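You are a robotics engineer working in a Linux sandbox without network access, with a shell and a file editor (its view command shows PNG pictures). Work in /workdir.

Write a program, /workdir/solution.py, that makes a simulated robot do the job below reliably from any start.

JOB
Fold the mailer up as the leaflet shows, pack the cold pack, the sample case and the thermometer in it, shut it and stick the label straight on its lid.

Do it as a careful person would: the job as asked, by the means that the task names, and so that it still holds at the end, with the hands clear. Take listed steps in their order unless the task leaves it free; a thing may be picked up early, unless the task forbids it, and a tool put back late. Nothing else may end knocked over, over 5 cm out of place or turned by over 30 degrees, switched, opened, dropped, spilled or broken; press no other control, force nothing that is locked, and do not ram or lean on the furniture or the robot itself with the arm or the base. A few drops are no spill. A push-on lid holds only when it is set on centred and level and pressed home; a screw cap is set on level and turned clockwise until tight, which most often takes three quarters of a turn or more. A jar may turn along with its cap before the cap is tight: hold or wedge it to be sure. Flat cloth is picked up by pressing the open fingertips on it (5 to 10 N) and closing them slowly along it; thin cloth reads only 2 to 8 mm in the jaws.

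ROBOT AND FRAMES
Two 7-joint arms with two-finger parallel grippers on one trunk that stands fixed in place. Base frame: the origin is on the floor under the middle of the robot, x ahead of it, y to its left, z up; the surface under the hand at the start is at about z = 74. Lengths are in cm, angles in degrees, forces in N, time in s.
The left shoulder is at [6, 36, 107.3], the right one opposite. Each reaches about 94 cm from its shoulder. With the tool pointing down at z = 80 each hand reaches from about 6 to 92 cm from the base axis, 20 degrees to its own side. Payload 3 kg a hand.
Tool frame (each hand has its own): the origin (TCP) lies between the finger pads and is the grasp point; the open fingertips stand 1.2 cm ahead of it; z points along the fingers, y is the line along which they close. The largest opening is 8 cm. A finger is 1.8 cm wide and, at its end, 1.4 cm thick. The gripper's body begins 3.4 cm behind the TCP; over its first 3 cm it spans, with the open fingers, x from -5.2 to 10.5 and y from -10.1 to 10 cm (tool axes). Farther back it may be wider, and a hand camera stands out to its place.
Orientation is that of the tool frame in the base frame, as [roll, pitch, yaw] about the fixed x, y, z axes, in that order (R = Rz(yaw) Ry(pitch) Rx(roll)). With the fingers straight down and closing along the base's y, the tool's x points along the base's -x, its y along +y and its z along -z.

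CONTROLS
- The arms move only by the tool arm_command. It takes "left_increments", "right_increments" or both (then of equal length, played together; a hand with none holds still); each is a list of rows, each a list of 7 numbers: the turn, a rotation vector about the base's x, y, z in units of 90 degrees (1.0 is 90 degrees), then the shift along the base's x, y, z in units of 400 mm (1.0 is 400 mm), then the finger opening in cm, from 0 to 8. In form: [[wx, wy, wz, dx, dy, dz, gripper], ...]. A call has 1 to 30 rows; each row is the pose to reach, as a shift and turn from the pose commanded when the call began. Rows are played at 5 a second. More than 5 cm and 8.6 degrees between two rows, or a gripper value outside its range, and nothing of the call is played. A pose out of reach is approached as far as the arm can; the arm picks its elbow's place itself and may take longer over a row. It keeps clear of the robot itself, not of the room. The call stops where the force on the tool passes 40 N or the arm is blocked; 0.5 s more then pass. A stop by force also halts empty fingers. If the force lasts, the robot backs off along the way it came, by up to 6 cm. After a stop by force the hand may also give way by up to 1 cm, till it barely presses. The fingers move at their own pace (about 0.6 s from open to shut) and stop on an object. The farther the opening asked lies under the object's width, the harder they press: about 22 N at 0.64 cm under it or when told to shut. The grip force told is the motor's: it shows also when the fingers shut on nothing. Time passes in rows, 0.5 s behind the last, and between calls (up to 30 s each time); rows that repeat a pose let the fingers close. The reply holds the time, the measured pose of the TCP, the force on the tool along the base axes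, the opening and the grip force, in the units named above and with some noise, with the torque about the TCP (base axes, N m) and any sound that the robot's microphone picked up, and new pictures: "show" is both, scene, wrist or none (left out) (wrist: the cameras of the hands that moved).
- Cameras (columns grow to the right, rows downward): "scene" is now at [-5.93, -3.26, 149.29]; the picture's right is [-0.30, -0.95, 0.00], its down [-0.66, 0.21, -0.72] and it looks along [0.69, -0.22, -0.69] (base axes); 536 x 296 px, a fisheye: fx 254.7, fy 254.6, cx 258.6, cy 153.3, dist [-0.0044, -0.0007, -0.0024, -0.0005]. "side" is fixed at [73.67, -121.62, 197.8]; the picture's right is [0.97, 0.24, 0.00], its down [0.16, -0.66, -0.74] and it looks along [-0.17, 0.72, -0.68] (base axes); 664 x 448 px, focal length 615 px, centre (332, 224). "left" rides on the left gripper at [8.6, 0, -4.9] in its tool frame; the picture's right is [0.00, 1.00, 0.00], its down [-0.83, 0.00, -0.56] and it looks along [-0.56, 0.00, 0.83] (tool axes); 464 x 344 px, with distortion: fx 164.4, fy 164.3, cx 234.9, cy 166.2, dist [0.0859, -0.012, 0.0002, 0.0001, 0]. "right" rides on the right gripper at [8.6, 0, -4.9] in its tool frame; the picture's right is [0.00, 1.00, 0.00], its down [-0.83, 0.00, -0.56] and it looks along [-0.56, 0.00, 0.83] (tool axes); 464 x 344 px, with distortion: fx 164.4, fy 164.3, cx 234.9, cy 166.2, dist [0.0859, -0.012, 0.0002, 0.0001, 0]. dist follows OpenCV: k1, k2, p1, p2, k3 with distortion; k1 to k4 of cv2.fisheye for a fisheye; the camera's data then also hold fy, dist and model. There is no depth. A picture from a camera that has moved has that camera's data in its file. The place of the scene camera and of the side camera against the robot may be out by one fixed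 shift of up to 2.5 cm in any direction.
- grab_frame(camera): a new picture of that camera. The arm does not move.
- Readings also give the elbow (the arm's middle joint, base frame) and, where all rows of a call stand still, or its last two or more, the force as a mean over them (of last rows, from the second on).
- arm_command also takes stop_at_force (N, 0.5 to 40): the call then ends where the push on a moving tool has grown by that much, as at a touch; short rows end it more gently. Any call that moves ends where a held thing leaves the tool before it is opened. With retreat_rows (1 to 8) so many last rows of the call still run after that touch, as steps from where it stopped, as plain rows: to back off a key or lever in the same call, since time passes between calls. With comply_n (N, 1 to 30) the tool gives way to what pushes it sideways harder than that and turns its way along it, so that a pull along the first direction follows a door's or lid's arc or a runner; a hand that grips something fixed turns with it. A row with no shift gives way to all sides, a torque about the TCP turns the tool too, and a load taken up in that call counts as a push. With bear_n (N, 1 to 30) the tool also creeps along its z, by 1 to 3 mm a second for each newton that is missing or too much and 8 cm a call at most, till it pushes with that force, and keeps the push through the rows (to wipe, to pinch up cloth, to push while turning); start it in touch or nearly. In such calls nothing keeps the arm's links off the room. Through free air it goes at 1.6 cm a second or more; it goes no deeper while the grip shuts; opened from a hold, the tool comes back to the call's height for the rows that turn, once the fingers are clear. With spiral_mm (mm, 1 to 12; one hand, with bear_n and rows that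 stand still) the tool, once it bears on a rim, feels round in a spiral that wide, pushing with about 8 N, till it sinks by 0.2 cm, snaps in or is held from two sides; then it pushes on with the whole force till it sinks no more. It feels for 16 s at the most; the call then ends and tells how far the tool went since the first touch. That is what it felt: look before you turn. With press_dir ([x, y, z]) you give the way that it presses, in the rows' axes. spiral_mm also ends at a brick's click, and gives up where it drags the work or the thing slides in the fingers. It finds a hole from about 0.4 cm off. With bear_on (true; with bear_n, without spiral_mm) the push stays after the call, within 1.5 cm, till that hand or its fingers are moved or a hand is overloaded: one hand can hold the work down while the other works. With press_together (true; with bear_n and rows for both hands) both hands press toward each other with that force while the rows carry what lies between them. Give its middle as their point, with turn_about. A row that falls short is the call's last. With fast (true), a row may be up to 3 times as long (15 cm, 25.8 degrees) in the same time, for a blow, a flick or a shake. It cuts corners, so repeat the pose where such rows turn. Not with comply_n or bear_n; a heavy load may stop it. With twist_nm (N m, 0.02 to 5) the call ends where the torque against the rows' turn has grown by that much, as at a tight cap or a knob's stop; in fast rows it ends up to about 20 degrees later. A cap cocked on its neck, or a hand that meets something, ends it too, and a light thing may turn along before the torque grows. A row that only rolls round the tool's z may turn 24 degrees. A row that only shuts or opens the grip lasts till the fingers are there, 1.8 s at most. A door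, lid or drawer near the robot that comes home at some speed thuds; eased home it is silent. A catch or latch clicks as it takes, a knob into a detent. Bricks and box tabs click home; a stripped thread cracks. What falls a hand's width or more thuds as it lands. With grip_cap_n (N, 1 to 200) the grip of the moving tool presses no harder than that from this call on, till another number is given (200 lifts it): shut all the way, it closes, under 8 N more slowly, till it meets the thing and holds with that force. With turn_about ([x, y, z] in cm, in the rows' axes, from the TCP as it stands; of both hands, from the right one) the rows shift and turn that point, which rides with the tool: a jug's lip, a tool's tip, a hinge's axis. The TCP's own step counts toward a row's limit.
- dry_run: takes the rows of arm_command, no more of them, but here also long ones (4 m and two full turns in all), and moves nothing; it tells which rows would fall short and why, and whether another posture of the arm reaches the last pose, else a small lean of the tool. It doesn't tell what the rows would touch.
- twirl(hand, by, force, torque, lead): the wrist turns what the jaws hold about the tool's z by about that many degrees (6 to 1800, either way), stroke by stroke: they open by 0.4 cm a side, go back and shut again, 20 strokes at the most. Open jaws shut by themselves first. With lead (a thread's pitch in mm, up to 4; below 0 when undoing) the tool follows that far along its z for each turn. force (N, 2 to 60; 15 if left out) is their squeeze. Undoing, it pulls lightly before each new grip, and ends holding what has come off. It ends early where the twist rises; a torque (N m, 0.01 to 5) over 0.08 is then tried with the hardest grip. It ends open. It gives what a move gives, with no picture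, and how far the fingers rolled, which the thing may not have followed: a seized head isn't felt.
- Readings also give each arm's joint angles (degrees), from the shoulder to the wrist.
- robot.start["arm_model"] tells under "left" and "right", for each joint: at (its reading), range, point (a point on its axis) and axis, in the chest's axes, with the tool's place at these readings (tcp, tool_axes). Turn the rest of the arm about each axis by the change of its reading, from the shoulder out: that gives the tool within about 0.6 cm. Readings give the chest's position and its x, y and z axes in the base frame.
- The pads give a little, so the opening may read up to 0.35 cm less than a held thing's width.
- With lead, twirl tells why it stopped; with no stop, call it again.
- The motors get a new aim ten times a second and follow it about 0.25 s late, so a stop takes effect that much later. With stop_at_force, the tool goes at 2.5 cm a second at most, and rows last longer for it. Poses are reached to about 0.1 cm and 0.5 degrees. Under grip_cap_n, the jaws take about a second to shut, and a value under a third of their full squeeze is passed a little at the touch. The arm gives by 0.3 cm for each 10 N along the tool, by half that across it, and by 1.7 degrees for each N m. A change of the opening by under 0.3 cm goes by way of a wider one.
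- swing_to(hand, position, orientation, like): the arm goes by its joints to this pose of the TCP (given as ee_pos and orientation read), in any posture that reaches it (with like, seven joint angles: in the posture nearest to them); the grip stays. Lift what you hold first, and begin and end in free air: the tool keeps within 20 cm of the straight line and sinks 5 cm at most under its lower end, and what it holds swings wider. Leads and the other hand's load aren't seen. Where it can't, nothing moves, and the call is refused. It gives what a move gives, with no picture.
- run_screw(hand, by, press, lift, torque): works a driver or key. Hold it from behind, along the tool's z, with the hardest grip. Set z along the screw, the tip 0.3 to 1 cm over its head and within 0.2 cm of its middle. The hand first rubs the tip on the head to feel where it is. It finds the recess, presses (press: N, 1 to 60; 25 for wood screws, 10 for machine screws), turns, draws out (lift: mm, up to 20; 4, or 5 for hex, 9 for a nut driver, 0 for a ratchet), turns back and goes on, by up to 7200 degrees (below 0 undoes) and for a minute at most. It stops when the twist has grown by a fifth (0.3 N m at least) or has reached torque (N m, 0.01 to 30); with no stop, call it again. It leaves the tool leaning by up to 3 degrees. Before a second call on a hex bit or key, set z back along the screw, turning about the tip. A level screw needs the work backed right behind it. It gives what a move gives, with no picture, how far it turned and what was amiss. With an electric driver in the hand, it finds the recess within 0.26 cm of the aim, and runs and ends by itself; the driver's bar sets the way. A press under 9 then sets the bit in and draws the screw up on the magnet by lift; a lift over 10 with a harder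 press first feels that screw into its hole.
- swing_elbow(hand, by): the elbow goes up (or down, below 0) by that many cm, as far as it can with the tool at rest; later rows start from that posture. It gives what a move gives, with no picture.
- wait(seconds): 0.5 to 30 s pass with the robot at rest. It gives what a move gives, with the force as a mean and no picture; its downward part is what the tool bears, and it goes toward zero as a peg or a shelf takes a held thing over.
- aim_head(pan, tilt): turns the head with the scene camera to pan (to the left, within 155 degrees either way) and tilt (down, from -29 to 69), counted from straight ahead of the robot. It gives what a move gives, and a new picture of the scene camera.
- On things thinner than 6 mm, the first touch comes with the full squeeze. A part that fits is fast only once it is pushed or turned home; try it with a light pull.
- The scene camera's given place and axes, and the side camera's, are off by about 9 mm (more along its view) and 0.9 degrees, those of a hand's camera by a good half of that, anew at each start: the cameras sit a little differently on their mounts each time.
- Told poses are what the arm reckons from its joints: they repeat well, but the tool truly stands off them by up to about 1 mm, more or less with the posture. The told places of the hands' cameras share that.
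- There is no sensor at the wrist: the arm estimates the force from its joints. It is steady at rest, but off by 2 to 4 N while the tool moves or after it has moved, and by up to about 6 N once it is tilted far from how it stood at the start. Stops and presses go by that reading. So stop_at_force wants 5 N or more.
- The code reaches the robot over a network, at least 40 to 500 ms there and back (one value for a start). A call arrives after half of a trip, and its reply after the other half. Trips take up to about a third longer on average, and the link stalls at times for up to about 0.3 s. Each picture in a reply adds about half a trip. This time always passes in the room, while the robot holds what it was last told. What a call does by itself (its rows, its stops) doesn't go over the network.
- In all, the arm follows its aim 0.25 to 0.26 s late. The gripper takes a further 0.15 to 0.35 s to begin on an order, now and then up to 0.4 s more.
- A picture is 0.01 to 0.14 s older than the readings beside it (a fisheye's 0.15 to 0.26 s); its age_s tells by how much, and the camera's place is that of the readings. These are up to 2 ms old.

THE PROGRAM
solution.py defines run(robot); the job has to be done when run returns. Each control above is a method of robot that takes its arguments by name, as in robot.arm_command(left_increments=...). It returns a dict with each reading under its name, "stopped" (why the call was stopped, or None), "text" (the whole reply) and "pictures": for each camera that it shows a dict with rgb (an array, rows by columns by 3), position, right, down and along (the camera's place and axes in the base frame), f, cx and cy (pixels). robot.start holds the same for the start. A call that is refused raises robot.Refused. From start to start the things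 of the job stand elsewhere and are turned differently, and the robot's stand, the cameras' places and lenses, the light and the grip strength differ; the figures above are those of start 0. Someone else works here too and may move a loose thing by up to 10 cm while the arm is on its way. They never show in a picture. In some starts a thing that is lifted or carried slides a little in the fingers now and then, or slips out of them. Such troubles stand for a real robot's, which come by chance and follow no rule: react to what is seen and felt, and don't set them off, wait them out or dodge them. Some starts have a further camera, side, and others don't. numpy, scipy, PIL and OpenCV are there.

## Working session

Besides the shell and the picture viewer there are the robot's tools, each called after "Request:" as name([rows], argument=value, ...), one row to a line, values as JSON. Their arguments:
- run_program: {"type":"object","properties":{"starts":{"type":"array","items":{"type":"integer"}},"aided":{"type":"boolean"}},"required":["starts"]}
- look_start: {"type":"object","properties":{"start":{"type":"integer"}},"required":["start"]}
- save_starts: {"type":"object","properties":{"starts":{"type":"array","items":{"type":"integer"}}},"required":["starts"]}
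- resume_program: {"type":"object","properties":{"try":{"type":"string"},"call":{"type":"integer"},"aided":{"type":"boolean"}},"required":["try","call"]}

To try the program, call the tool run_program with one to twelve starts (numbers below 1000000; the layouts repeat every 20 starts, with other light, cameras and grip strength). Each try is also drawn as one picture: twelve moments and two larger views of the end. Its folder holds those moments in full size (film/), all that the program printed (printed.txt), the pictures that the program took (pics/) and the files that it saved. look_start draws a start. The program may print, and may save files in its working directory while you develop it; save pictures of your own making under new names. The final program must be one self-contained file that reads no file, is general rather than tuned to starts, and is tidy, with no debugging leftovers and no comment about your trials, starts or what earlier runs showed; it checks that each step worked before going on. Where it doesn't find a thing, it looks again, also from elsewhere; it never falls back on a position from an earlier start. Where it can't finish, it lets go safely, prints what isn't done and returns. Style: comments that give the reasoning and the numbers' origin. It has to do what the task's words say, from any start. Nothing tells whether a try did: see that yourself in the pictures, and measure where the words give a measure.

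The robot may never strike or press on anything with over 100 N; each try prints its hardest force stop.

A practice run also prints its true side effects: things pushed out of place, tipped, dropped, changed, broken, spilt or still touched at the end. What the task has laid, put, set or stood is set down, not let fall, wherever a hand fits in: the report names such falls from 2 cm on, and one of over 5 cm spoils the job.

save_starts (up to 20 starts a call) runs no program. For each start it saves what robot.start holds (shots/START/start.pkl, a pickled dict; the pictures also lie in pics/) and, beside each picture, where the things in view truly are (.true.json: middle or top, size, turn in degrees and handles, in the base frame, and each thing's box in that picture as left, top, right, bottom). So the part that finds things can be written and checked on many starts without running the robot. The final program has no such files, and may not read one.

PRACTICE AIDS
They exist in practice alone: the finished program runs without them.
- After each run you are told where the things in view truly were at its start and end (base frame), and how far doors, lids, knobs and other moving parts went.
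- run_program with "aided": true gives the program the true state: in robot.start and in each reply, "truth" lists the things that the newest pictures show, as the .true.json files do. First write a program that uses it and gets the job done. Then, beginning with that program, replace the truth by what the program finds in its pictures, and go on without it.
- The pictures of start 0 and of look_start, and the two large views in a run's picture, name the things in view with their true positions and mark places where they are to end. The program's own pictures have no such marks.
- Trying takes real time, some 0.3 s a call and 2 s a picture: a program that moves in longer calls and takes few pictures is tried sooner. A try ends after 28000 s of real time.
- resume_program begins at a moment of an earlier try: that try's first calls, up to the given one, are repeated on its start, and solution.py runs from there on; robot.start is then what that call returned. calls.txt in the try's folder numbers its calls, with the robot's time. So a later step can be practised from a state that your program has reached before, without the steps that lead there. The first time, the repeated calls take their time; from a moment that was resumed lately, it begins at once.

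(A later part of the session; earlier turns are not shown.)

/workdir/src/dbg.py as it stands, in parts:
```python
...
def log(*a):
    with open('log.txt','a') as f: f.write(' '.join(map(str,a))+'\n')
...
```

Request:
run_program(starts=[40,41,42,45,47,49], aided=true)

```text
start 40: the program ran to its end; ended at 601 s after 358 calls; force stops 2, the hardest at 40 N; side effects: none; picture: runs/075_start40/film.png
truly, at the start (base frame, cm): mailer middle [49.9, 4.4, 74.1], turned 162.0 degrees; cold pack middle [59.8, 40.0, 74.9], turned -135.0 degrees; mailer inside top [49.7, 4.0, 74.3], turned 162.0 degrees; sample case middle [45.7, 44.7, 75.0], turned -59.0 degrees; thermometer middle [53.7, 23.0, 74.8], turned 170.0 degrees; label middle [50.3, -37.3, 81.5], turned -69.0 degrees; mailer back wall middle [46.9, -4.7, 74.1], turned to -0.0 degrees (shut 90.0, open 0.0); mailer right back ear middle [34.7, -0.6, 74.1], turned to 0.0 degrees (shut 90.0, open 0.0); mailer right front ear middle [40.5, 17.3, 74.1], turned to -0.0 degrees (shut 90.0, open 0.0); mailer right lid wing middle [33.0, -10.2, 74.1], turned to 0.0 degrees (shut 90.0, open 0.0); mailer lid middle [44.1, -13.6, 74.1], turned to 0.0 degrees (shut 90.0, open 0.0); mailer right outer wall middle [37.0, 8.6, 74.1], turned to 0.0 degrees (shut 90.0, open 0.0); mailer right wall top middle [33.7, 9.6, 74.1], turned to 0.0 degrees (shut 90.0, open 0.0); mailer front wall middle [52.8, 13.5, 74.1], turned to 0.0 degrees (shut 90.0, open 0.0); mailer tuck flap middle [41.3, -22.2, 74.1], turned to -0.0 degrees (shut 90.0, open 0.0); mailer right inner wall middle [30.4, 10.7, 74.1], turned to 0.0 degrees (shut 90.0, open 0.0)
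truly, at the end (base frame, cm): mailer middle [42.2, -1.5, 80.1], turned -75.0 degrees; cold pack middle [59.8, 40.0, 74.9], turned -135.0 degrees; mailer inside top [42.5, -1.4, 79.8], turned -75.0 degrees; sample case middle [45.7, 44.7, 75.0], turned -59.0 degrees; thermometer middle [60.9, 28.7, 74.8], turned 170.0 degrees; label middle [50.3, -37.3, 81.5], turned -69.0 degrees; mailer right inner wall middle [47.7, -21.2, 80.2], turned to 0.6 degrees (shut 90.0, open 0.0); mailer right front ear middle [46.5, -12.1, 86.6], turned to 62.8 degrees (shut 90.0, open 0.0); mailer right wall top middle [46.7, -17.9, 80.1], turned to 0.8 degrees (shut 90.0, open 0.0); label feeder middle [53.6, -36.1, 77.7], turned -69.0 degrees; mailer left wall top middle [43.2, 13.5, 82.1], turned to 47.0 degrees (shut 90.0, open 0.0); mailer left front ear middle [41.1, 9.0, 86.4], turned to 81.5 degrees (shut 90.0, open 0.0); mailer right outer wall middle [45.8, -14.5, 80.1], turned to 1.0 degrees (shut 90.0, open 0.0); mailer left inner wall middle [45.5, 11.2, 82.8], turned to 54.9 degrees (shut 90.0, open 0.0); mailer left outer wall middle [41.2, 11.0, 81.0], turned to 51.1 degrees (shut 90.0, open 0.0); mailer front wall middle [41.7, -1.6, 88.4], turned to 62.9 degrees (shut 90.0, open 0.0)
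truly, parts that move: mailer back wall turns from 90 (shut) to 0 (open) degrees: -0 at the start, -0.1 to 136 on the way, 67.6 at the end; mailer right back ear turns from 90 (shut) to 0 (open) degrees: 0 at the start, 0 to 132.8 on the way, 66.2 at the end; mailer right front ear turns from 90 (shut) to 0 (open) degrees: -0 at the start, -0 to 128.2 on the way, 62.8 at the end; mailer right lid wing turns from 90 (shut) to 0 (open) degrees: 0 at the start, 0 to 0.5 on the way, 0.3 at the end; mailer lid turns from 90 (shut) to 0 (open) degrees: 0 at the start, -0.8 to 0.5 on the way, -0.6 at the end; mailer right outer wall turns from 90 (shut) to 0 (open) degrees: 0 at the start, -0.9 to 2 on the way, 1 at the end; mailer right wall top turns from 90 (shut) to 0 (open) degrees: 0 at the start, -0.1 to 0.8 on the way, 0.8 at the end; mailer front wall turns from 90 (shut) to 0 (open) degrees: 0 at the start, -19.7 to 122 on the way, 62.9 at the end

start 41: the program ran to its end; ended at 670 s after 452 calls; force stops 0; side effects: none; picture: runs/075_start41/film.png
truly, at the start (base frame, cm): mailer middle [39.5, -2.0, 74.1], turned -118.0 degrees; cold pack middle [60.0, 33.9, 74.9], turned 33.0 degrees; mailer inside top [39.8, -2.2, 74.3], turned -118.0 degrees; sample case middle [40.0, 28.3, 75.0], turned -10.0 degrees; thermometer middle [44.4, 43.6, 74.8], turned 95.0 degrees; label middle [51.1, -34.4, 81.5], turned -114.0 degrees; mailer lid middle [56.2, -11.0, 74.1], turned to -0.0 degrees (shut 90.0, open 0.0); mailer back wall middle [47.9, -6.5, 74.1], turned to -0.0 degrees (shut 90.0, open 0.0); mailer right lid wing middle [50.8, -21.2, 74.1], turned to 0.0 degrees (shut 90.0, open 0.0); mailer tuck flap middle [64.1, -15.3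, 74.1], turned to -0.0 degrees (shut 90.0, open 0.0); mailer left lid wing middle [61.7, -0.9, 74.1], turned to 0.0 degrees (shut 90.0, open 0.0); mailer right back ear middle [41.7, -17.8, 74.1], turned to 0.0 degrees (shut 90.0, open 0.0); mailer left back ear middle [53.9, 4.9, 74.1], turned to 0.0 degrees (shut 90.0, open 0.0); mailer right outer wall middle [33.1, -13.9, 74.1], turned to 0.0 degrees (shut 90.0, open 0.0); mailer left outer wall middle [45.9, 9.9, 74.1], turned to 0.0 degrees (shut 90.0, open 0.0); label feeder middle [54.3, -35.8, 77.7], turned -114.0 degrees
truly, at the end (base frame, cm): mailer middle [43.3, 4.2, 74.1], turned -89.0 degrees; cold pack middle [60.0, 33.9, 74.9], turned 33.0 degrees; mailer inside top [43.7, 4.2, 74.3], turned -89.0 degrees; sample case middle [48.0, 36.0, 75.0], turned -10.0 degrees; thermometer middle [44.4, 43.6, 74.8], turned 95.0 degrees; label middle [51.1, -34.4, 81.5], turned -114.0 degrees; mailer left lid wing middle [49.2, 15.9, 86.8], turned to 0.2 degrees (shut 90.0, open 0.0); label feeder middle [54.3, -35.8, 77.7], turned -114.0 degrees; mailer tuck flap middle [49.2, 4.3, 95.7], turned to 0.1 degrees (shut 90.0, open 0.0); mailer left wall top middle [43.1, 14.2, 80.5], turned to 80.1 degrees (shut 90.0, open 0.0); mailer right lid wing middle [49.6, -7.2, 86.8], turned to 0.3 degrees (shut 90.0, open 0.0); mailer left outer wall middle [43.1, 14.6, 77.3], turned to 89.6 degrees (shut 90.0, open 0.0); mailer left inner wall middle [43.1, 13.9, 77.5], turned to 99.1 degrees (shut 90.0, open 0.0); mailer lid middle [49.4, 4.3, 86.7], turned to 1.0 degrees (shut 90.0, open 0.0); mailer right inner wall middle [43.6, -16.2, 74.2], turned to -0.1 degrees (shut 90.0, open 0.0); mailer right wall top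 middle [43.5, -12.8, 74.2], turned to -0.1 degrees (shut 90.0, open 0.0)
truly, parts that move: mailer lid turns from 90 (shut) to 0 (open) degrees: -0 at the start, -0 to 1.7 on the way, 1 at the end; mailer back wall turns from 90 (shut) to 0 (open) degrees: -0 at the start, -0.1 to 136.1 on the way, 90.6 at the end; mailer right lid wing turns from 90 (shut) to 0 (open) degrees: 0 at the start, 0 to 0.4 on the way, 0.3 at the end; mailer tuck flap turns from 90 (shut) to 0 (open) degrees: -0 at the start, -0 to 0.1 on the way, 0.1 at the end; mailer left lid wing turns from 90 (shut) to 0 (open) degrees: 0 at the start, 0 to 0.3 on the way, 0.2 at the end; mailer right back ear turns from 90 (shut) to 0 (open) degrees: 0 at the start, -0.1 to 161.3 on the way, 93 at the end; mailer left back ear turns from 90 (shut) to 0 (open) degrees: 0 at the start, 0 to 171.4 on the way, 89.6 at the end; mailer right outer wall turns from 90 (shut) to 0 (open) degrees: 0 at the start, -1.2 to 1.8 on the way, 0.1 at the end

start 42: the program ran to its end; ended at 772 s after 386 calls; force stops 0; side effects: none; picture: runs/075_start42/film.png
truly, at the start (base frame, cm): mailer middle [52.9, -2.4, 74.1], turned -90.0 degrees; cold pack middle [56.8, 33.9, 74.9], turned 95.0 degrees; mailer inside top [53.3, -2.4, 74.3], turned -90.0 degrees; sample case middle [69.3, 25.7, 75.0], turned -29.0 degrees; thermometer middle [67.8, 41.1, 74.8], turned 145.0 degrees; label middle [60.2, -29.9, 81.5], turned -124.0 degrees; label feeder middle [63.1, -31.9, 77.7], turned -124.0 degrees; mailer right back ear middle [62.2, -15.3, 74.1], turned to 0.0 degrees (shut 90.0, open 0.0); mailer right lid wing middle [71.9, -14.1, 74.1], turned to 0.0 degrees (shut 90.0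, open 0.0); mailer right wall top middle [52.8, -19.3, 74.1], turned to 0.0 degrees (shut 90.0, open 0.0); mailer right inner wall middle [52.7, -22.8, 74.1], turned to 0.0 degrees (shut 90.0, open 0.0); mailer right outer wall middle [52.8, -15.9, 74.1], turned to 0.0 degrees (shut 90.0, open 0.0); mailer back wall middle [62.4, -2.4, 74.1], turned to -0.0 degrees (shut 90.0, open 0.0); mailer lid middle [71.8, -2.5, 74.1], turned to -0.0 degrees (shut 90.0, open 0.0); mailer right front ear middle [43.4, -15.1, 74.1], turned to -0.0 degrees (shut 90.0, open 0.0); mailer left inner wall middle [53.0, 18.1, 74.1], turned to 0.0 degrees (shut 90.0, open 0.0)
truly, at the end (base frame, cm): mailer middle [48.1, 7.9, 74.1], turned -90.0 degrees; cold pack middle [57.1, 40.0, 74.9], turned 95.0 degrees; mailer inside top [48.5, 7.9, 74.3], turned -90.0 degrees; sample case middle [73.1, 26.1, 75.0], turned -29.0 degrees; thermometer middle [67.8, 41.1, 74.8], turned 145.0 degrees; label middle [60.2, -29.9, 81.5], turned -124.0 degrees; mailer left lid wing middle [55.9, 19.4, 86.7], turned to 0.1 degrees (shut 90.0, open 0.0); mailer left wall top middle [48.1, 17.9, 80.5], turned to 80.8 degrees (shut 90.0, open 0.0); mailer tuck flap middle [56.9, 7.9, 95.6], turned to 0.0 degrees (shut 90.0, open 0.0); mailer left outer wall middle [48.1, 18.2, 77.3], turned to 89.6 degrees (shut 90.0, open 0.0); mailer left inner wall middle [48.1, 17.5, 77.5], turned to 98.4 degrees (shut 90.0, open 0.0); mailer lid middle [55.9, 7.9, 86.6], turned to -0.6 degrees (shut 90.0, open 0.0); label feeder middle [63.1, -31.9, 77.7], turned -124.0 degrees; mailer right lid wing middle [55.9, -3.7, 86.7], turned to -1.3 degrees (shut 90.0, open 0.0); mailer right inner wall middle [48.1,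 -12.5, 74.2], turned to -0.1 degrees (shut 90.0, open 0.0); mailer front wall middle [41.7, 7.9, 77.3], turned to 89.5 degrees (shut 90.0, open 0.0)
truly, parts that move: mailer right back ear turns from 90 (shut) to 0 (open) degrees: 0 at the start, 0 to 160.1 on the way, 94.9 at the end; mailer right lid wing turns from 90 (shut) to 0 (open) degrees: 0 at the start, -1.4 to 0.3 on the way, -1.3 at the end; mailer right wall top turns from 90 (shut) to 0 (open) degrees: 0 at the start, -2.1 to 0 on the way, -0 at the end; mailer right inner wall turns from 90 (shut) to 0 (open) degrees: 0 at the start, -1.7 to 0 on the way, -0.1 at the end; mailer right outer wall turns from 90 (shut) to 0 (open) degrees: 0 at the start, -4.9 to 1.7 on the way, 0.1 at the end; mailer back wall turns from 90 (shut) to 0 (open) degrees: -0 at the start, -0 to 98.2 on the way, 84 at the end; mailer lid turns from 90 (shut) to 0 (open) degrees: -0 at the start, -0.7 to 0.4 on the way, -0.6 at the end; mailer right front ear turns from 90 (shut) to 0 (open) degrees: -0 at the start, -0 to 172 on the way, 89.9 at the end

start 45: the program ran to its end; ended at 238 s after 148 calls; force stops 0; side effects: none; picture: runs/075_start45/film.png
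truly, at the start (base frame, cm): mailer middle [37.0, -1.4, 74.1], turned -85.0 degrees; cold pack middle [48.1, 35.5, 74.9], turned -144.0 degrees; mailer inside top [37.4, -1.4, 74.3], turned -85.0 degrees; sample case middle [34.5, 32.2, 75.0], turned -101.0 degrees; thermometer middle [57.7, 28.6, 74.8], turned -161.0 degrees; label middle [60.8, -24.7, 81.5], turned -81.0 degrees; label feeder middle [64.3, -24.2, 77.7], turned -81.0 degrees; mailer right lid wing middle [56.9, -11.4, 74.1], turned to 0.0 degrees (shut 90.0, open 0.0); mailer leaflet middle [84.6, 0.0, 87.3], turned -90.0 degrees; mailer tuck flap middle [64.8, 0.9, 74.1], turned to -0.0 degrees (shut 90.0, open 0.0); mailer lid middle [55.8, 0.1, 74.1], turned to -0.0 degrees (shut 90.0, open 0.0); mailer right back ear middle [47.4, -13.5, 74.1], turned to 0.0 degrees (shut 90.0, open 0.0); mailer back wall middle [46.5, -0.6, 74.1], turned to -0.0 degrees (shut 90.0, open 0.0); mailer left lid wing middle [55.0, 11.6, 74.1], turned to 0.0 degrees (shut 90.0, open 0.0); mailer left back ear middle [45.3, 12.2, 74.1], turned to 0.0 degrees (shut 90.0, open 0.0); mailer right wall top middle [38.3, -18.3, 74.1], turned to 0.0 degrees (shut 90.0, open 0.0)
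truly, at the end (base frame, cm): mailer middle [37.2, -1.4, 74.1], turned -83.0 degrees; cold pack middle [62.2, 39.9, 74.9], turned -144.0 degrees; mailer inside top [37.6, -1.3, 74.3], turned -83.0 degrees; sample case middle [73.0, 32.0, 75.0], turned -101.0 degrees; thermometer middle [73.1, 39.8, 74.8], turned -162.0 degrees; label middle [60.8, -24.7, 81.5], turned -81.0 degrees; mailer right inner wall middle [39.7, -21.6, 74.2], turned to 0.0 degrees (shut 90.0, open 0.0); label feeder middle [64.3, -24.2, 77.7], turned -81.0 degrees; mailer right wall top middle [39.2, -18.2, 74.2], turned to 0.0 degrees (shut 90.0, open 0.0); mailer left inner wall middle [34.7, 18.9, 74.2], turned to -0.0 degrees (shut 90.0, open 0.0); mailer right back ear middle [48.1, -13.0, 74.2], turned to 0.0 degrees (shut 90.0, open 0.0); mailer right outer wall middle [38.8, -14.8, 74.2], turned to 0.0 degrees (shut 90.0, open 0.0); mailer left back ear middle [45.0, 12.5, 74.2], turned to 0.0 degrees (shut 90.0, open 0.0); mailer left wall top middle [35.2, 15.5, 74.2], turned to -0.0 degrees (shut 90.0, open 0.0); mailer left lid wing middle [54.7, 12.4, 74.2], turned to 0.0 degrees (shut 90.0, open 0.0); mailer right front ear middle [30.0, -15.2, 76.0], turned to -0.0 degrees (shut 90.0, open 0.0)
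truly, parts that move: mailer right lid wing turns from 90 (shut) to 0 (open) degrees: 0 at the start, 0 to 0 on the way, -0 at the end; mailer tuck flap turns from 90 (shut) to 0 (open) degrees: -0 at the start, -0 to -0 on the way, -0 at the end; mailer lid turns from 90 (shut) to 0 (open) degrees: -0 at the start, -0 to -0 on the way, -0 at the end; mailer right back ear turns from 90 (shut) to 0 (open) degrees: 0 at the start, 0 to 0 on the way, 0 at the end; mailer back wall turns from 90 (shut) to 0 (open) degrees: -0 at the start, -0 to -0 on the way, 0 at the end; mailer left lid wing turns from 90 (shut) to 0 (open) degrees: 0 at the start, 0 to 0 on the way, 0 at the end; mailer left back ear turns from 90 (shut) to 0 (open) degrees: 0 at the start, 0 to 0 on the way, 0 at the end; mailer right wall top turns from 90 (shut) to 0 (open) degrees: 0 at the start, 0 to 0 on the way, 0 at the end

start 47: the program ran to its end; ended at 318 s after 240 calls; force stops 1, the hardest at 40 N; side effects: none; picture: runs/075_start47/film.png
truly, at the start (base frame, cm): mailer middle [33.6, -3.5, 74.1], turned -101.0 degrees; cold pack middle [55.7, 29.5, 74.9], turned 17.0 degrees; mailer inside top [34.0, -3.5, 74.3], turned -101.0 degrees; sample case middle [29.1, 49.3, 75.0], turned -103.0 degrees; thermometer middle [27.1, 37.9, 74.8], turned 59.0 degrees; label middle [35.0, -34.9, 81.5], turned -88.0 degrees; mailer lid middle [52.2, -7.0, 74.1], turned to -0.0 degrees (shut 90.0, open 0.0); mailer back wall middle [43.0, -5.3, 74.1], turned to -0.0 degrees (shut 90.0, open 0.0); mailer left lid wing middle [54.5, 4.3, 74.1], turned to 0.0 degrees (shut 90.0, open 0.0); mailer left back ear middle [45.3, 7.4, 74.1], turned to 0.0 degrees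 (shut 90.0, open 0.0); mailer tuck flap middle [61.1, -8.7, 74.1], turned to -0.0 degrees (shut 90.0, open 0.0); mailer right lid wing middle [50.2, -18.4, 74.1], turned to 0.0 degrees (shut 90.0, open 0.0); mailer right back ear middle [40.5, -17.9, 74.1], turned to 0.0 degrees (shut 90.0, open 0.0); mailer left inner wall middle [37.5, 16.6, 74.1], turned to 0.0 degrees (shut 90.0, open 0.0); mailer left outer wall middle [36.2, 9.8, 74.1], turned to 0.0 degrees (shut 90.0, open 0.0); mailer right outer wall middle [31.1, -16.7, 74.1], turned to 0.0 degrees (shut 90.0, open 0.0)
truly, at the end (base frame, cm): mailer middle [38.2, -2.8, 74.2], turned -90.0 degrees; cold pack middle [57.1, 32.9, 74.9], turned 25.0 degrees; mailer inside top [38.6, -2.8, 74.3], turned -90.0 degrees; sample case middle [29.1, 49.3, 75.0], turned -103.0 degrees; thermometer middle [27.1, 37.9, 74.8], turned 59.0 degrees; label middle [35.0, -34.9, 81.5], turned -88.0 degrees; mailer right front ear middle [30.2, -15.7, 76.7], turned to -0.0 degrees (shut 90.0, open 0.0); mailer front wall middle [30.2, -2.8, 76.8], turned to 57.9 degrees (shut 90.0, open 0.0); mailer right outer wall middle [38.2, -16.3, 74.2], turned to 0.1 degrees (shut 90.0, open 0.0); mailer right wall top middle [38.2, -19.8, 74.2], turned to -0.0 degrees (shut 90.0, open 0.0); mailer right inner wall middle [38.2, -23.2, 74.2], turned to -0.0 degrees (shut 90.0, open 0.0); mailer right back ear middle [47.6, -15.7, 74.2], turned to 0.2 degrees (shut 90.0, open 0.0); mailer left front ear middle [30.2, 10.1, 76.7], turned to 0.0 degrees (shut 90.0, open 0.0); mailer back wall middle [47.8, -2.8, 74.2], turned to -0.0 degrees (shut 90.0, open 0.0); mailer left outer wall middle [38.2, 10.7, 74.2], turned to 0.1 degrees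 (shut 90.0, open 0.0); label feeder middle [38.6, -34.8, 77.7], turned -88.0 degrees
truly, parts that move: mailer lid turns from 90 (shut) to 0 (open) degrees: -0 at the start, -0 to -0 on the way, 0 at the end; mailer back wall turns from 90 (shut) to 0 (open) degrees: -0 at the start, -0 to 1.8 on the way, -0 at the end; mailer left lid wing turns from 90 (shut) to 0 (open) degrees: 0 at the start, 0 to 0 on the way, 0 at the end; mailer left back ear turns from 90 (shut) to 0 (open) degrees: 0 at the start, 0 to 0.3 on the way, 0.3 at the end; mailer tuck flap turns from 90 (shut) to 0 (open) degrees: -0 at the start, -0 to -0 on the way, -0 at the end; mailer right lid wing turns from 90 (shut) to 0 (open) degrees: 0 at the start, 0 to 0.2 on the way, 0.2 at the end; mailer right back ear turns from 90 (shut) to 0 (open) degrees: 0 at the start, 0 to 0.2 on the way, 0.2 at the end; mailer left inner wall turns from 90 (shut) to 0 (open) degrees: 0 at the start, 0 to 0 on the way, -0 at the end

start 49: the program ran to its end; ended at 457 s after 309 calls; force stops 0; side effects: none; picture: runs/075_start49/film.png
truly, at the start (base frame, cm): mailer middle [51.7, -2.7, 74.1], turned -85.0 degrees; cold pack middle [73.6, 22.5, 74.9], turned -68.0 degrees; mailer inside top [52.1, -2.6, 74.3], turned -85.0 degrees; sample case middle [61.6, 32.1, 75.0], turned -71.0 degrees; thermometer middle [43.3, 40.1, 74.8], turned -149.0 degrees; label middle [49.9, -40.9, 81.5], turned -92.0 degrees; mailer right back ear middle [62.2, -14.7, 74.1], turned to 0.0 degrees (shut 90.0, open 0.0); mailer left inner wall middle [49.9, 17.7, 74.1], turned to 0.0 degrees (shut 90.0, open 0.0); mailer right lid wing middle [71.7, -12.5, 74.1], turned to 0.0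 degrees (shut 90.0, open 0.0); mailer right outer wall middle [52.9, -16.1, 74.1], turned to 0.0 degrees (shut 90.0, open 0.0); mailer right wall top middle [53.2, -19.6, 74.1], turned to 0.0 degrees (shut 90.0, open 0.0); mailer left wall top middle [50.2, 14.3, 74.1], turned to 0.0 degrees (shut 90.0, open 0.0); mailer back wall middle [61.2, -1.8, 74.1], turned to -0.0 degrees (shut 90.0, open 0.0); mailer right inner wall middle [53.5, -23.0, 74.1], turned to 0.0 degrees (shut 90.0, open 0.0); mailer lid middle [70.6, -1.0, 74.1], turned to 0.0 degrees (shut 90.0, open 0.0); mailer left outer wall middle [50.5, 10.8, 74.1], turned to 0.0 degrees (shut 90.0, open 0.0)
truly, at the end (base frame, cm): mailer middle [48.1, -1.3, 74.1], turned -90.0 degrees; cold pack middle [73.6, 22.5, 74.9], turned -68.0 degrees; mailer inside top [48.5, -1.3, 74.3], turned -90.0 degrees; sample case middle [61.6, 32.1, 75.0], turned -71.0 degrees; thermometer middle [43.3, 40.1, 74.8], turned -149.0 degrees; label middle [49.9, -40.9, 81.5], turned -92.0 degrees; mailer right lid wing middle [61.3, -12.8, 84.9], turned to 0.1 degrees (shut 90.0, open 0.0); mailer right front ear middle [40.3, -14.2, 76.8], turned to -0.0 degrees (shut 90.0, open 0.0); mailer right wall top middle [48.1, -18.3, 74.2], turned to -0.0 degrees (shut 90.0, open 0.0); mailer right inner wall middle [48.1, -21.7, 74.2], turned to -0.0 degrees (shut 90.0, open 0.0); mailer right back ear middle [56.2, -14.1, 76.7], turned to 0.1 degrees (shut 90.0, open 0.0); mailer right outer wall middle [48.1, -14.8, 74.2], turned to 0.2 degrees (shut 90.0, open 0.0); mailer left inner wall middle [48.1, 16.3, 81.1], turned to 1.2 degrees (shut 90.0, open 0.0); mailer lid middle [61.2, -1.3, 84.8], turned to 1.8 degrees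 (shut 90.0, open 0.0); mailer tuck flap middle [65.8, -1.3, 92.5], turned to 0.1 degrees (shut 90.0, open 0.0); mailer front wall middle [40.2, -1.3, 76.9], turned to 61.3 degrees (shut 90.0, open 0.0)
truly, parts that move: mailer right back ear turns from 90 (shut) to 0 (open) degrees: 0 at the start, -0.1 to 0.2 on the way, 0.1 at the end; mailer left inner wall turns from 90 (shut) to 0 (open) degrees: 0 at the start, 0 to 7.1 on the way, 1.2 at the end; mailer right lid wing turns from 90 (shut) to 0 (open) degrees: 0 at the start, 0 to 0.2 on the way, 0.1 at the end; mailer right outer wall turns from 90 (shut) to 0 (open) degrees: 0 at the start, -0.5 to 0.4 on the way, 0.2 at the end; mailer right wall top turns from 90 (shut) to 0 (open) degrees: 0 at the start, 0 to 0 on the way, -0 at the end; mailer left wall top turns from 90 (shut) to 0 (open) degrees: 0 at the start, 0 to 12.7 on the way, 5.3 at the end; mailer back wall turns from 90 (shut) to 0 (open) degrees: -0 at the start, -0 to 135.7 on the way, 57 at the end; mailer right inner wall turns from 90 (shut) to 0 (open) degrees: 0 at the start, 0 to 0 on the way, -0 at the end
```

```bash
cd /workdir; cat > dev/sum.sh <<'EOF'
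#!/bin/bash
# failures of the newest call, briefly
cd /workdir; n=${R:-$(ls runs | tail -1 | cut -d_ -f1)}; for d in runs/${n}_*; do echo "## $d: $(grep '^==' $d/log.txt | tail -1)"; grep -vE '^  k|^  table|^==|click, click|^PRINT Could|^  fit|^  inspect' $d/log.txt | sed -E 's/ (move|together|travel|f|call|_answer):[0-9]+//g; s/\(the readings are from after the stop\)//; s/; the commanded pose is now the measured one//' | cut -c1-${W:-190} | head -${H:-10}; done; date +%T
EOF
chmod +x dev/sum.sh; dev/sum.sh
```

```text
## runs/075_start40: == 7 lock the left side call 341 t=576
   TEXT 301 lock_left_side:1403 roll_flap:1369 stopped in row 1 (left hand): the force on the tool passed its limit at 40 N 
   TEXT 304 lock_left_side:1403 roll_flap:1369 stopped in row 2 (left hand): the force on the tool passed its limit at 40 N 
FAIL Failed('the tabs of the left wall have not clicked') lock_left_side:1403 roll_flap:1375
  truth BW=83 FW=77 LBE=88 LFE=88 LIW=59 LOW=84 LWT=50 RBE=67 RFE=63 [43.7, -1.2, 80.4] -77.0
FAIL Failed('the mailer is not clearly in sight') lock_left_side:1394 hold_for:1187 take_front:1140 approach:1116 watch:1100
  truth BW=68 FW=63 LBE=82 LFE=82 LIW=55 LOW=51 LWT=47 RBE=66 RFE=63 [42.2, -1.5, 80.1] -75.0
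FAIL Failed('the mailer is not clearly in sight') lock_left_side:1394 hold_for:1187 take_front:1140 approach:1116 watch:1100
  truth BW=68 FW=63 LBE=82 LFE=82 LIW=55 LOW=51 LWT=47 RBE=66 RFE=63 [42.2, -1.5, 80.1] -75.0
PRINT Not done: lock the left side, fold the right ears, raise the right flap, lock the right side, pack the cold pack, pack the sample case, pack the thermometer, fold the right wing, fold 
## runs/075_start41: == 8 fold the right ears call 403 t=614
FAIL Refused('it found no way there; nothing moved') bend_right_ears:1389 hold_for:1188 carry:1180 home:694 swing:679 go_by_joints:682
  truth BW=58 FW=79 LBE=88 LFE=85 LOW=43 [48.2, -1.8, 74.2] -90.0
   TEXT 332 fold_right_ears:1408 fold_ears:1312 stopped in row 18 (left hand): the arm was blocked (arm near the other arm)
   TEXT 333 fold_right_ears:1408 fold_ears:1312 stopped in row 2 (left hand): the arm was blocked (arm near the other arm)
   TEXT 334 fold_right_ears:1408 fold_ears:1312 stopped in row 2 (left hand): the arm was blocked (arm near the other arm)
   TEXT 335 fold_right_ears:1408 fold_ears:1312 stopped in row 2 (left hand): the arm was blocked (arm near the other arm)
   TEXT 336 fold_right_ears:1408 fold_ears:1312 stopped in row 2 (left hand): the arm was blocked (arm near the other arm)
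FAIL Failed('the arm stopped: stopped in row 2 (left hand): the arm was blocked (arm near the other arm)') fold_right_ears:1408 fold_ears:1312
  truth BW=84 FW=90 LBE=90 LFE=90 LIW=99 LOW=90 LWT=80 RBE=158 RFE=88 [43.2, 4.2, 74.2] -90.0
   TEXT 342 back_off:1799 stopped in row 2 (left hand): the arm was blocked (arm near the other arm)
## runs/075_start42: == 8 fold the right ears call 356 t=727
   TEXT 299 fold_right_ears:1408 fold_ears:1312 stopped in row 18 (left hand): the arm was blocked (arm near the other arm)
   TEXT 300 fold_right_ears:1408 fold_ears:1312 stopped in row 2 (left hand): the arm was blocked (arm near the other arm)
   TEXT 301 fold_right_ears:1408 fold_ears:1312 stopped in row 2 (left hand): the arm was blocked (arm near the other arm)
   TEXT 302 fold_right_ears:1408 fold_ears:1312 stopped in row 2 (left hand): the arm was blocked (arm near the other arm)
   TEXT 303 fold_right_ears:1408 fold_ears:1312 stopped in row 2 (left hand): the arm was blocked (arm near the other arm)
FAIL Failed('the arm stopped: stopped in row 2 (left hand): the arm was blocked (arm near the other arm)') fold_right_ears:1408 fold_ears:1312
  truth BW=84 FW=90 LBE=90 LFE=90 LIW=98 LOW=90 LWT=81 RBE=160 RFE=90 [48.1, 7.9, 74.2] -90.0
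   TEXT 330 take_front:1140 approach:1119 the left forearm leant on something, up to 23 N | stopped in row 1 (left hand): the arm was blocked (forearm on something outside); the commanded po
   ELBOW 330 take_front:1140 approach:1119 11,44,139
FAIL Failed('the arm stopped: stopped in row 1 (left hand): the arm was blocked (forearm on something outside)') fold_right_ears:1407 hold_for:1187 take_front:1140 approach:1119
## runs/075_start45: == 3 fold the back wall call 139 t=233
FAIL Refused('it found no way there; nothing moved') fold_back_wall:1277 hold_for:1187 take_front:1138 swing:679 go_by_joints:682
  truth FW=37 [37.2, -1.4, 74.1] -83.0
FAIL Refused('it found no way there; nothing moved') fold_back_wall:1277 hold_for:1187 take_front:1138 swing:679 go_by_joints:682
  truth FW=37 [37.2, -1.4, 74.1] -83.0
FAIL Refused('it found no way there; nothing moved') fold_back_wall:1277 hold_for:1187 take_front:1138 swing:679 go_by_joints:682
  truth FW=37 [37.2, -1.4, 74.1] -83.0
PRINT Not done: fold the back wall, fold the left ears, raise the left flap, bend the right ears, lock the left side, fold the right ears, raise the right flap, lock the right side, pack the
## runs/075_start47: == 3 fold the back wall call 216 t=296
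   TEXT 40 make_way:1550 stopped in row 2 (left hand): the held thing left the tool
FAIL Failed('the cold pack is not in the fingers') make_way:1551 feel_item:1513
  truth [33.6, -3.5, 74.1] -101.0
   TEXT 175 hold_for:1188 carry:1182 stopped in row 10 (right hand): the force on the tool passed its limit at 40 N 
FAIL Failed('the arm stopped: stopped in row 10 (right hand): the force on the tool passed its limit at 40 N ') fold_back_wall:1277 hold_for:1188 carry:1182
  truth FW=68 [38.2, -2.8, 74.2] -90.0
FAIL Refused('it found no way there; nothing moved') fold_back_wall:1277 hold_for:1187 take_front:1150 set_elbow:585 go_by_joints:682
  truth FW=58 [38.2, -2.8, 74.2] -90.0
FAIL Refused('it found no way there; nothing moved') fold_back_wall:1277 hold_for:1187 take_front:1150 set_elbow:585 go_by_joints:682
  truth FW=58 [38.2, -2.8, 74.2] -90.0
## runs/075_start49: == 6 bend the right ears call 244 t=382
   TEXT 164 bend_right_ears:1390 fold_ears:1310 the right upper arm leant on something, up to 11 N | stopped (right hand): the arm was blocked
FAIL Failed('the arm stopped: stopped (right hand): the arm was blocked') bend_right_ears:1390 fold_ears:1310 set_elbow:585 go_by_joints:688
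  truth BW=56 FW=70 LBE=90 LFE=87 LOW=42 LWT=5 [48.2, -1.1, 74.2] -90.0
   TEXT 169 back_off:1801 the right upper arm leant on something, up to 52 N | stopped in row 2 (right hand): the arm was blocked (upper arm on something outside); the commanded pose is now 
   TEXT 221 bend_right_ears:1390 fold_ears:1310 the right upper arm leant on something, up to 15 N | stopped (right hand): the arm was blocked
FAIL Failed('the arm stopped: stopped (right hand): the arm was blocked') bend_right_ears:1390 fold_ears:1310 set_elbow:585 go_by_joints:688
  truth BW=57 FW=70 LBE=90 LFE=87 LOW=42 LWT=5 [48.1, -1.1, 74.1] -90.0
   TEXT 226 back_off:1801 the right upper arm leant on something, up to 48 N | stopped in row 2 (right hand): the arm was blocked (upper arm on something outside); the commanded pose is now 
   TEXT 278 bend_right_ears:1390 fold_ears:1310 the right upper arm leant on something, up to 25 N
   TEXT 279 bend_right_ears:1390 fold_ears:1310 the right upper arm leant on something, up to 37 N | stopped (right hand): the arm was blocked
22:45:33
```

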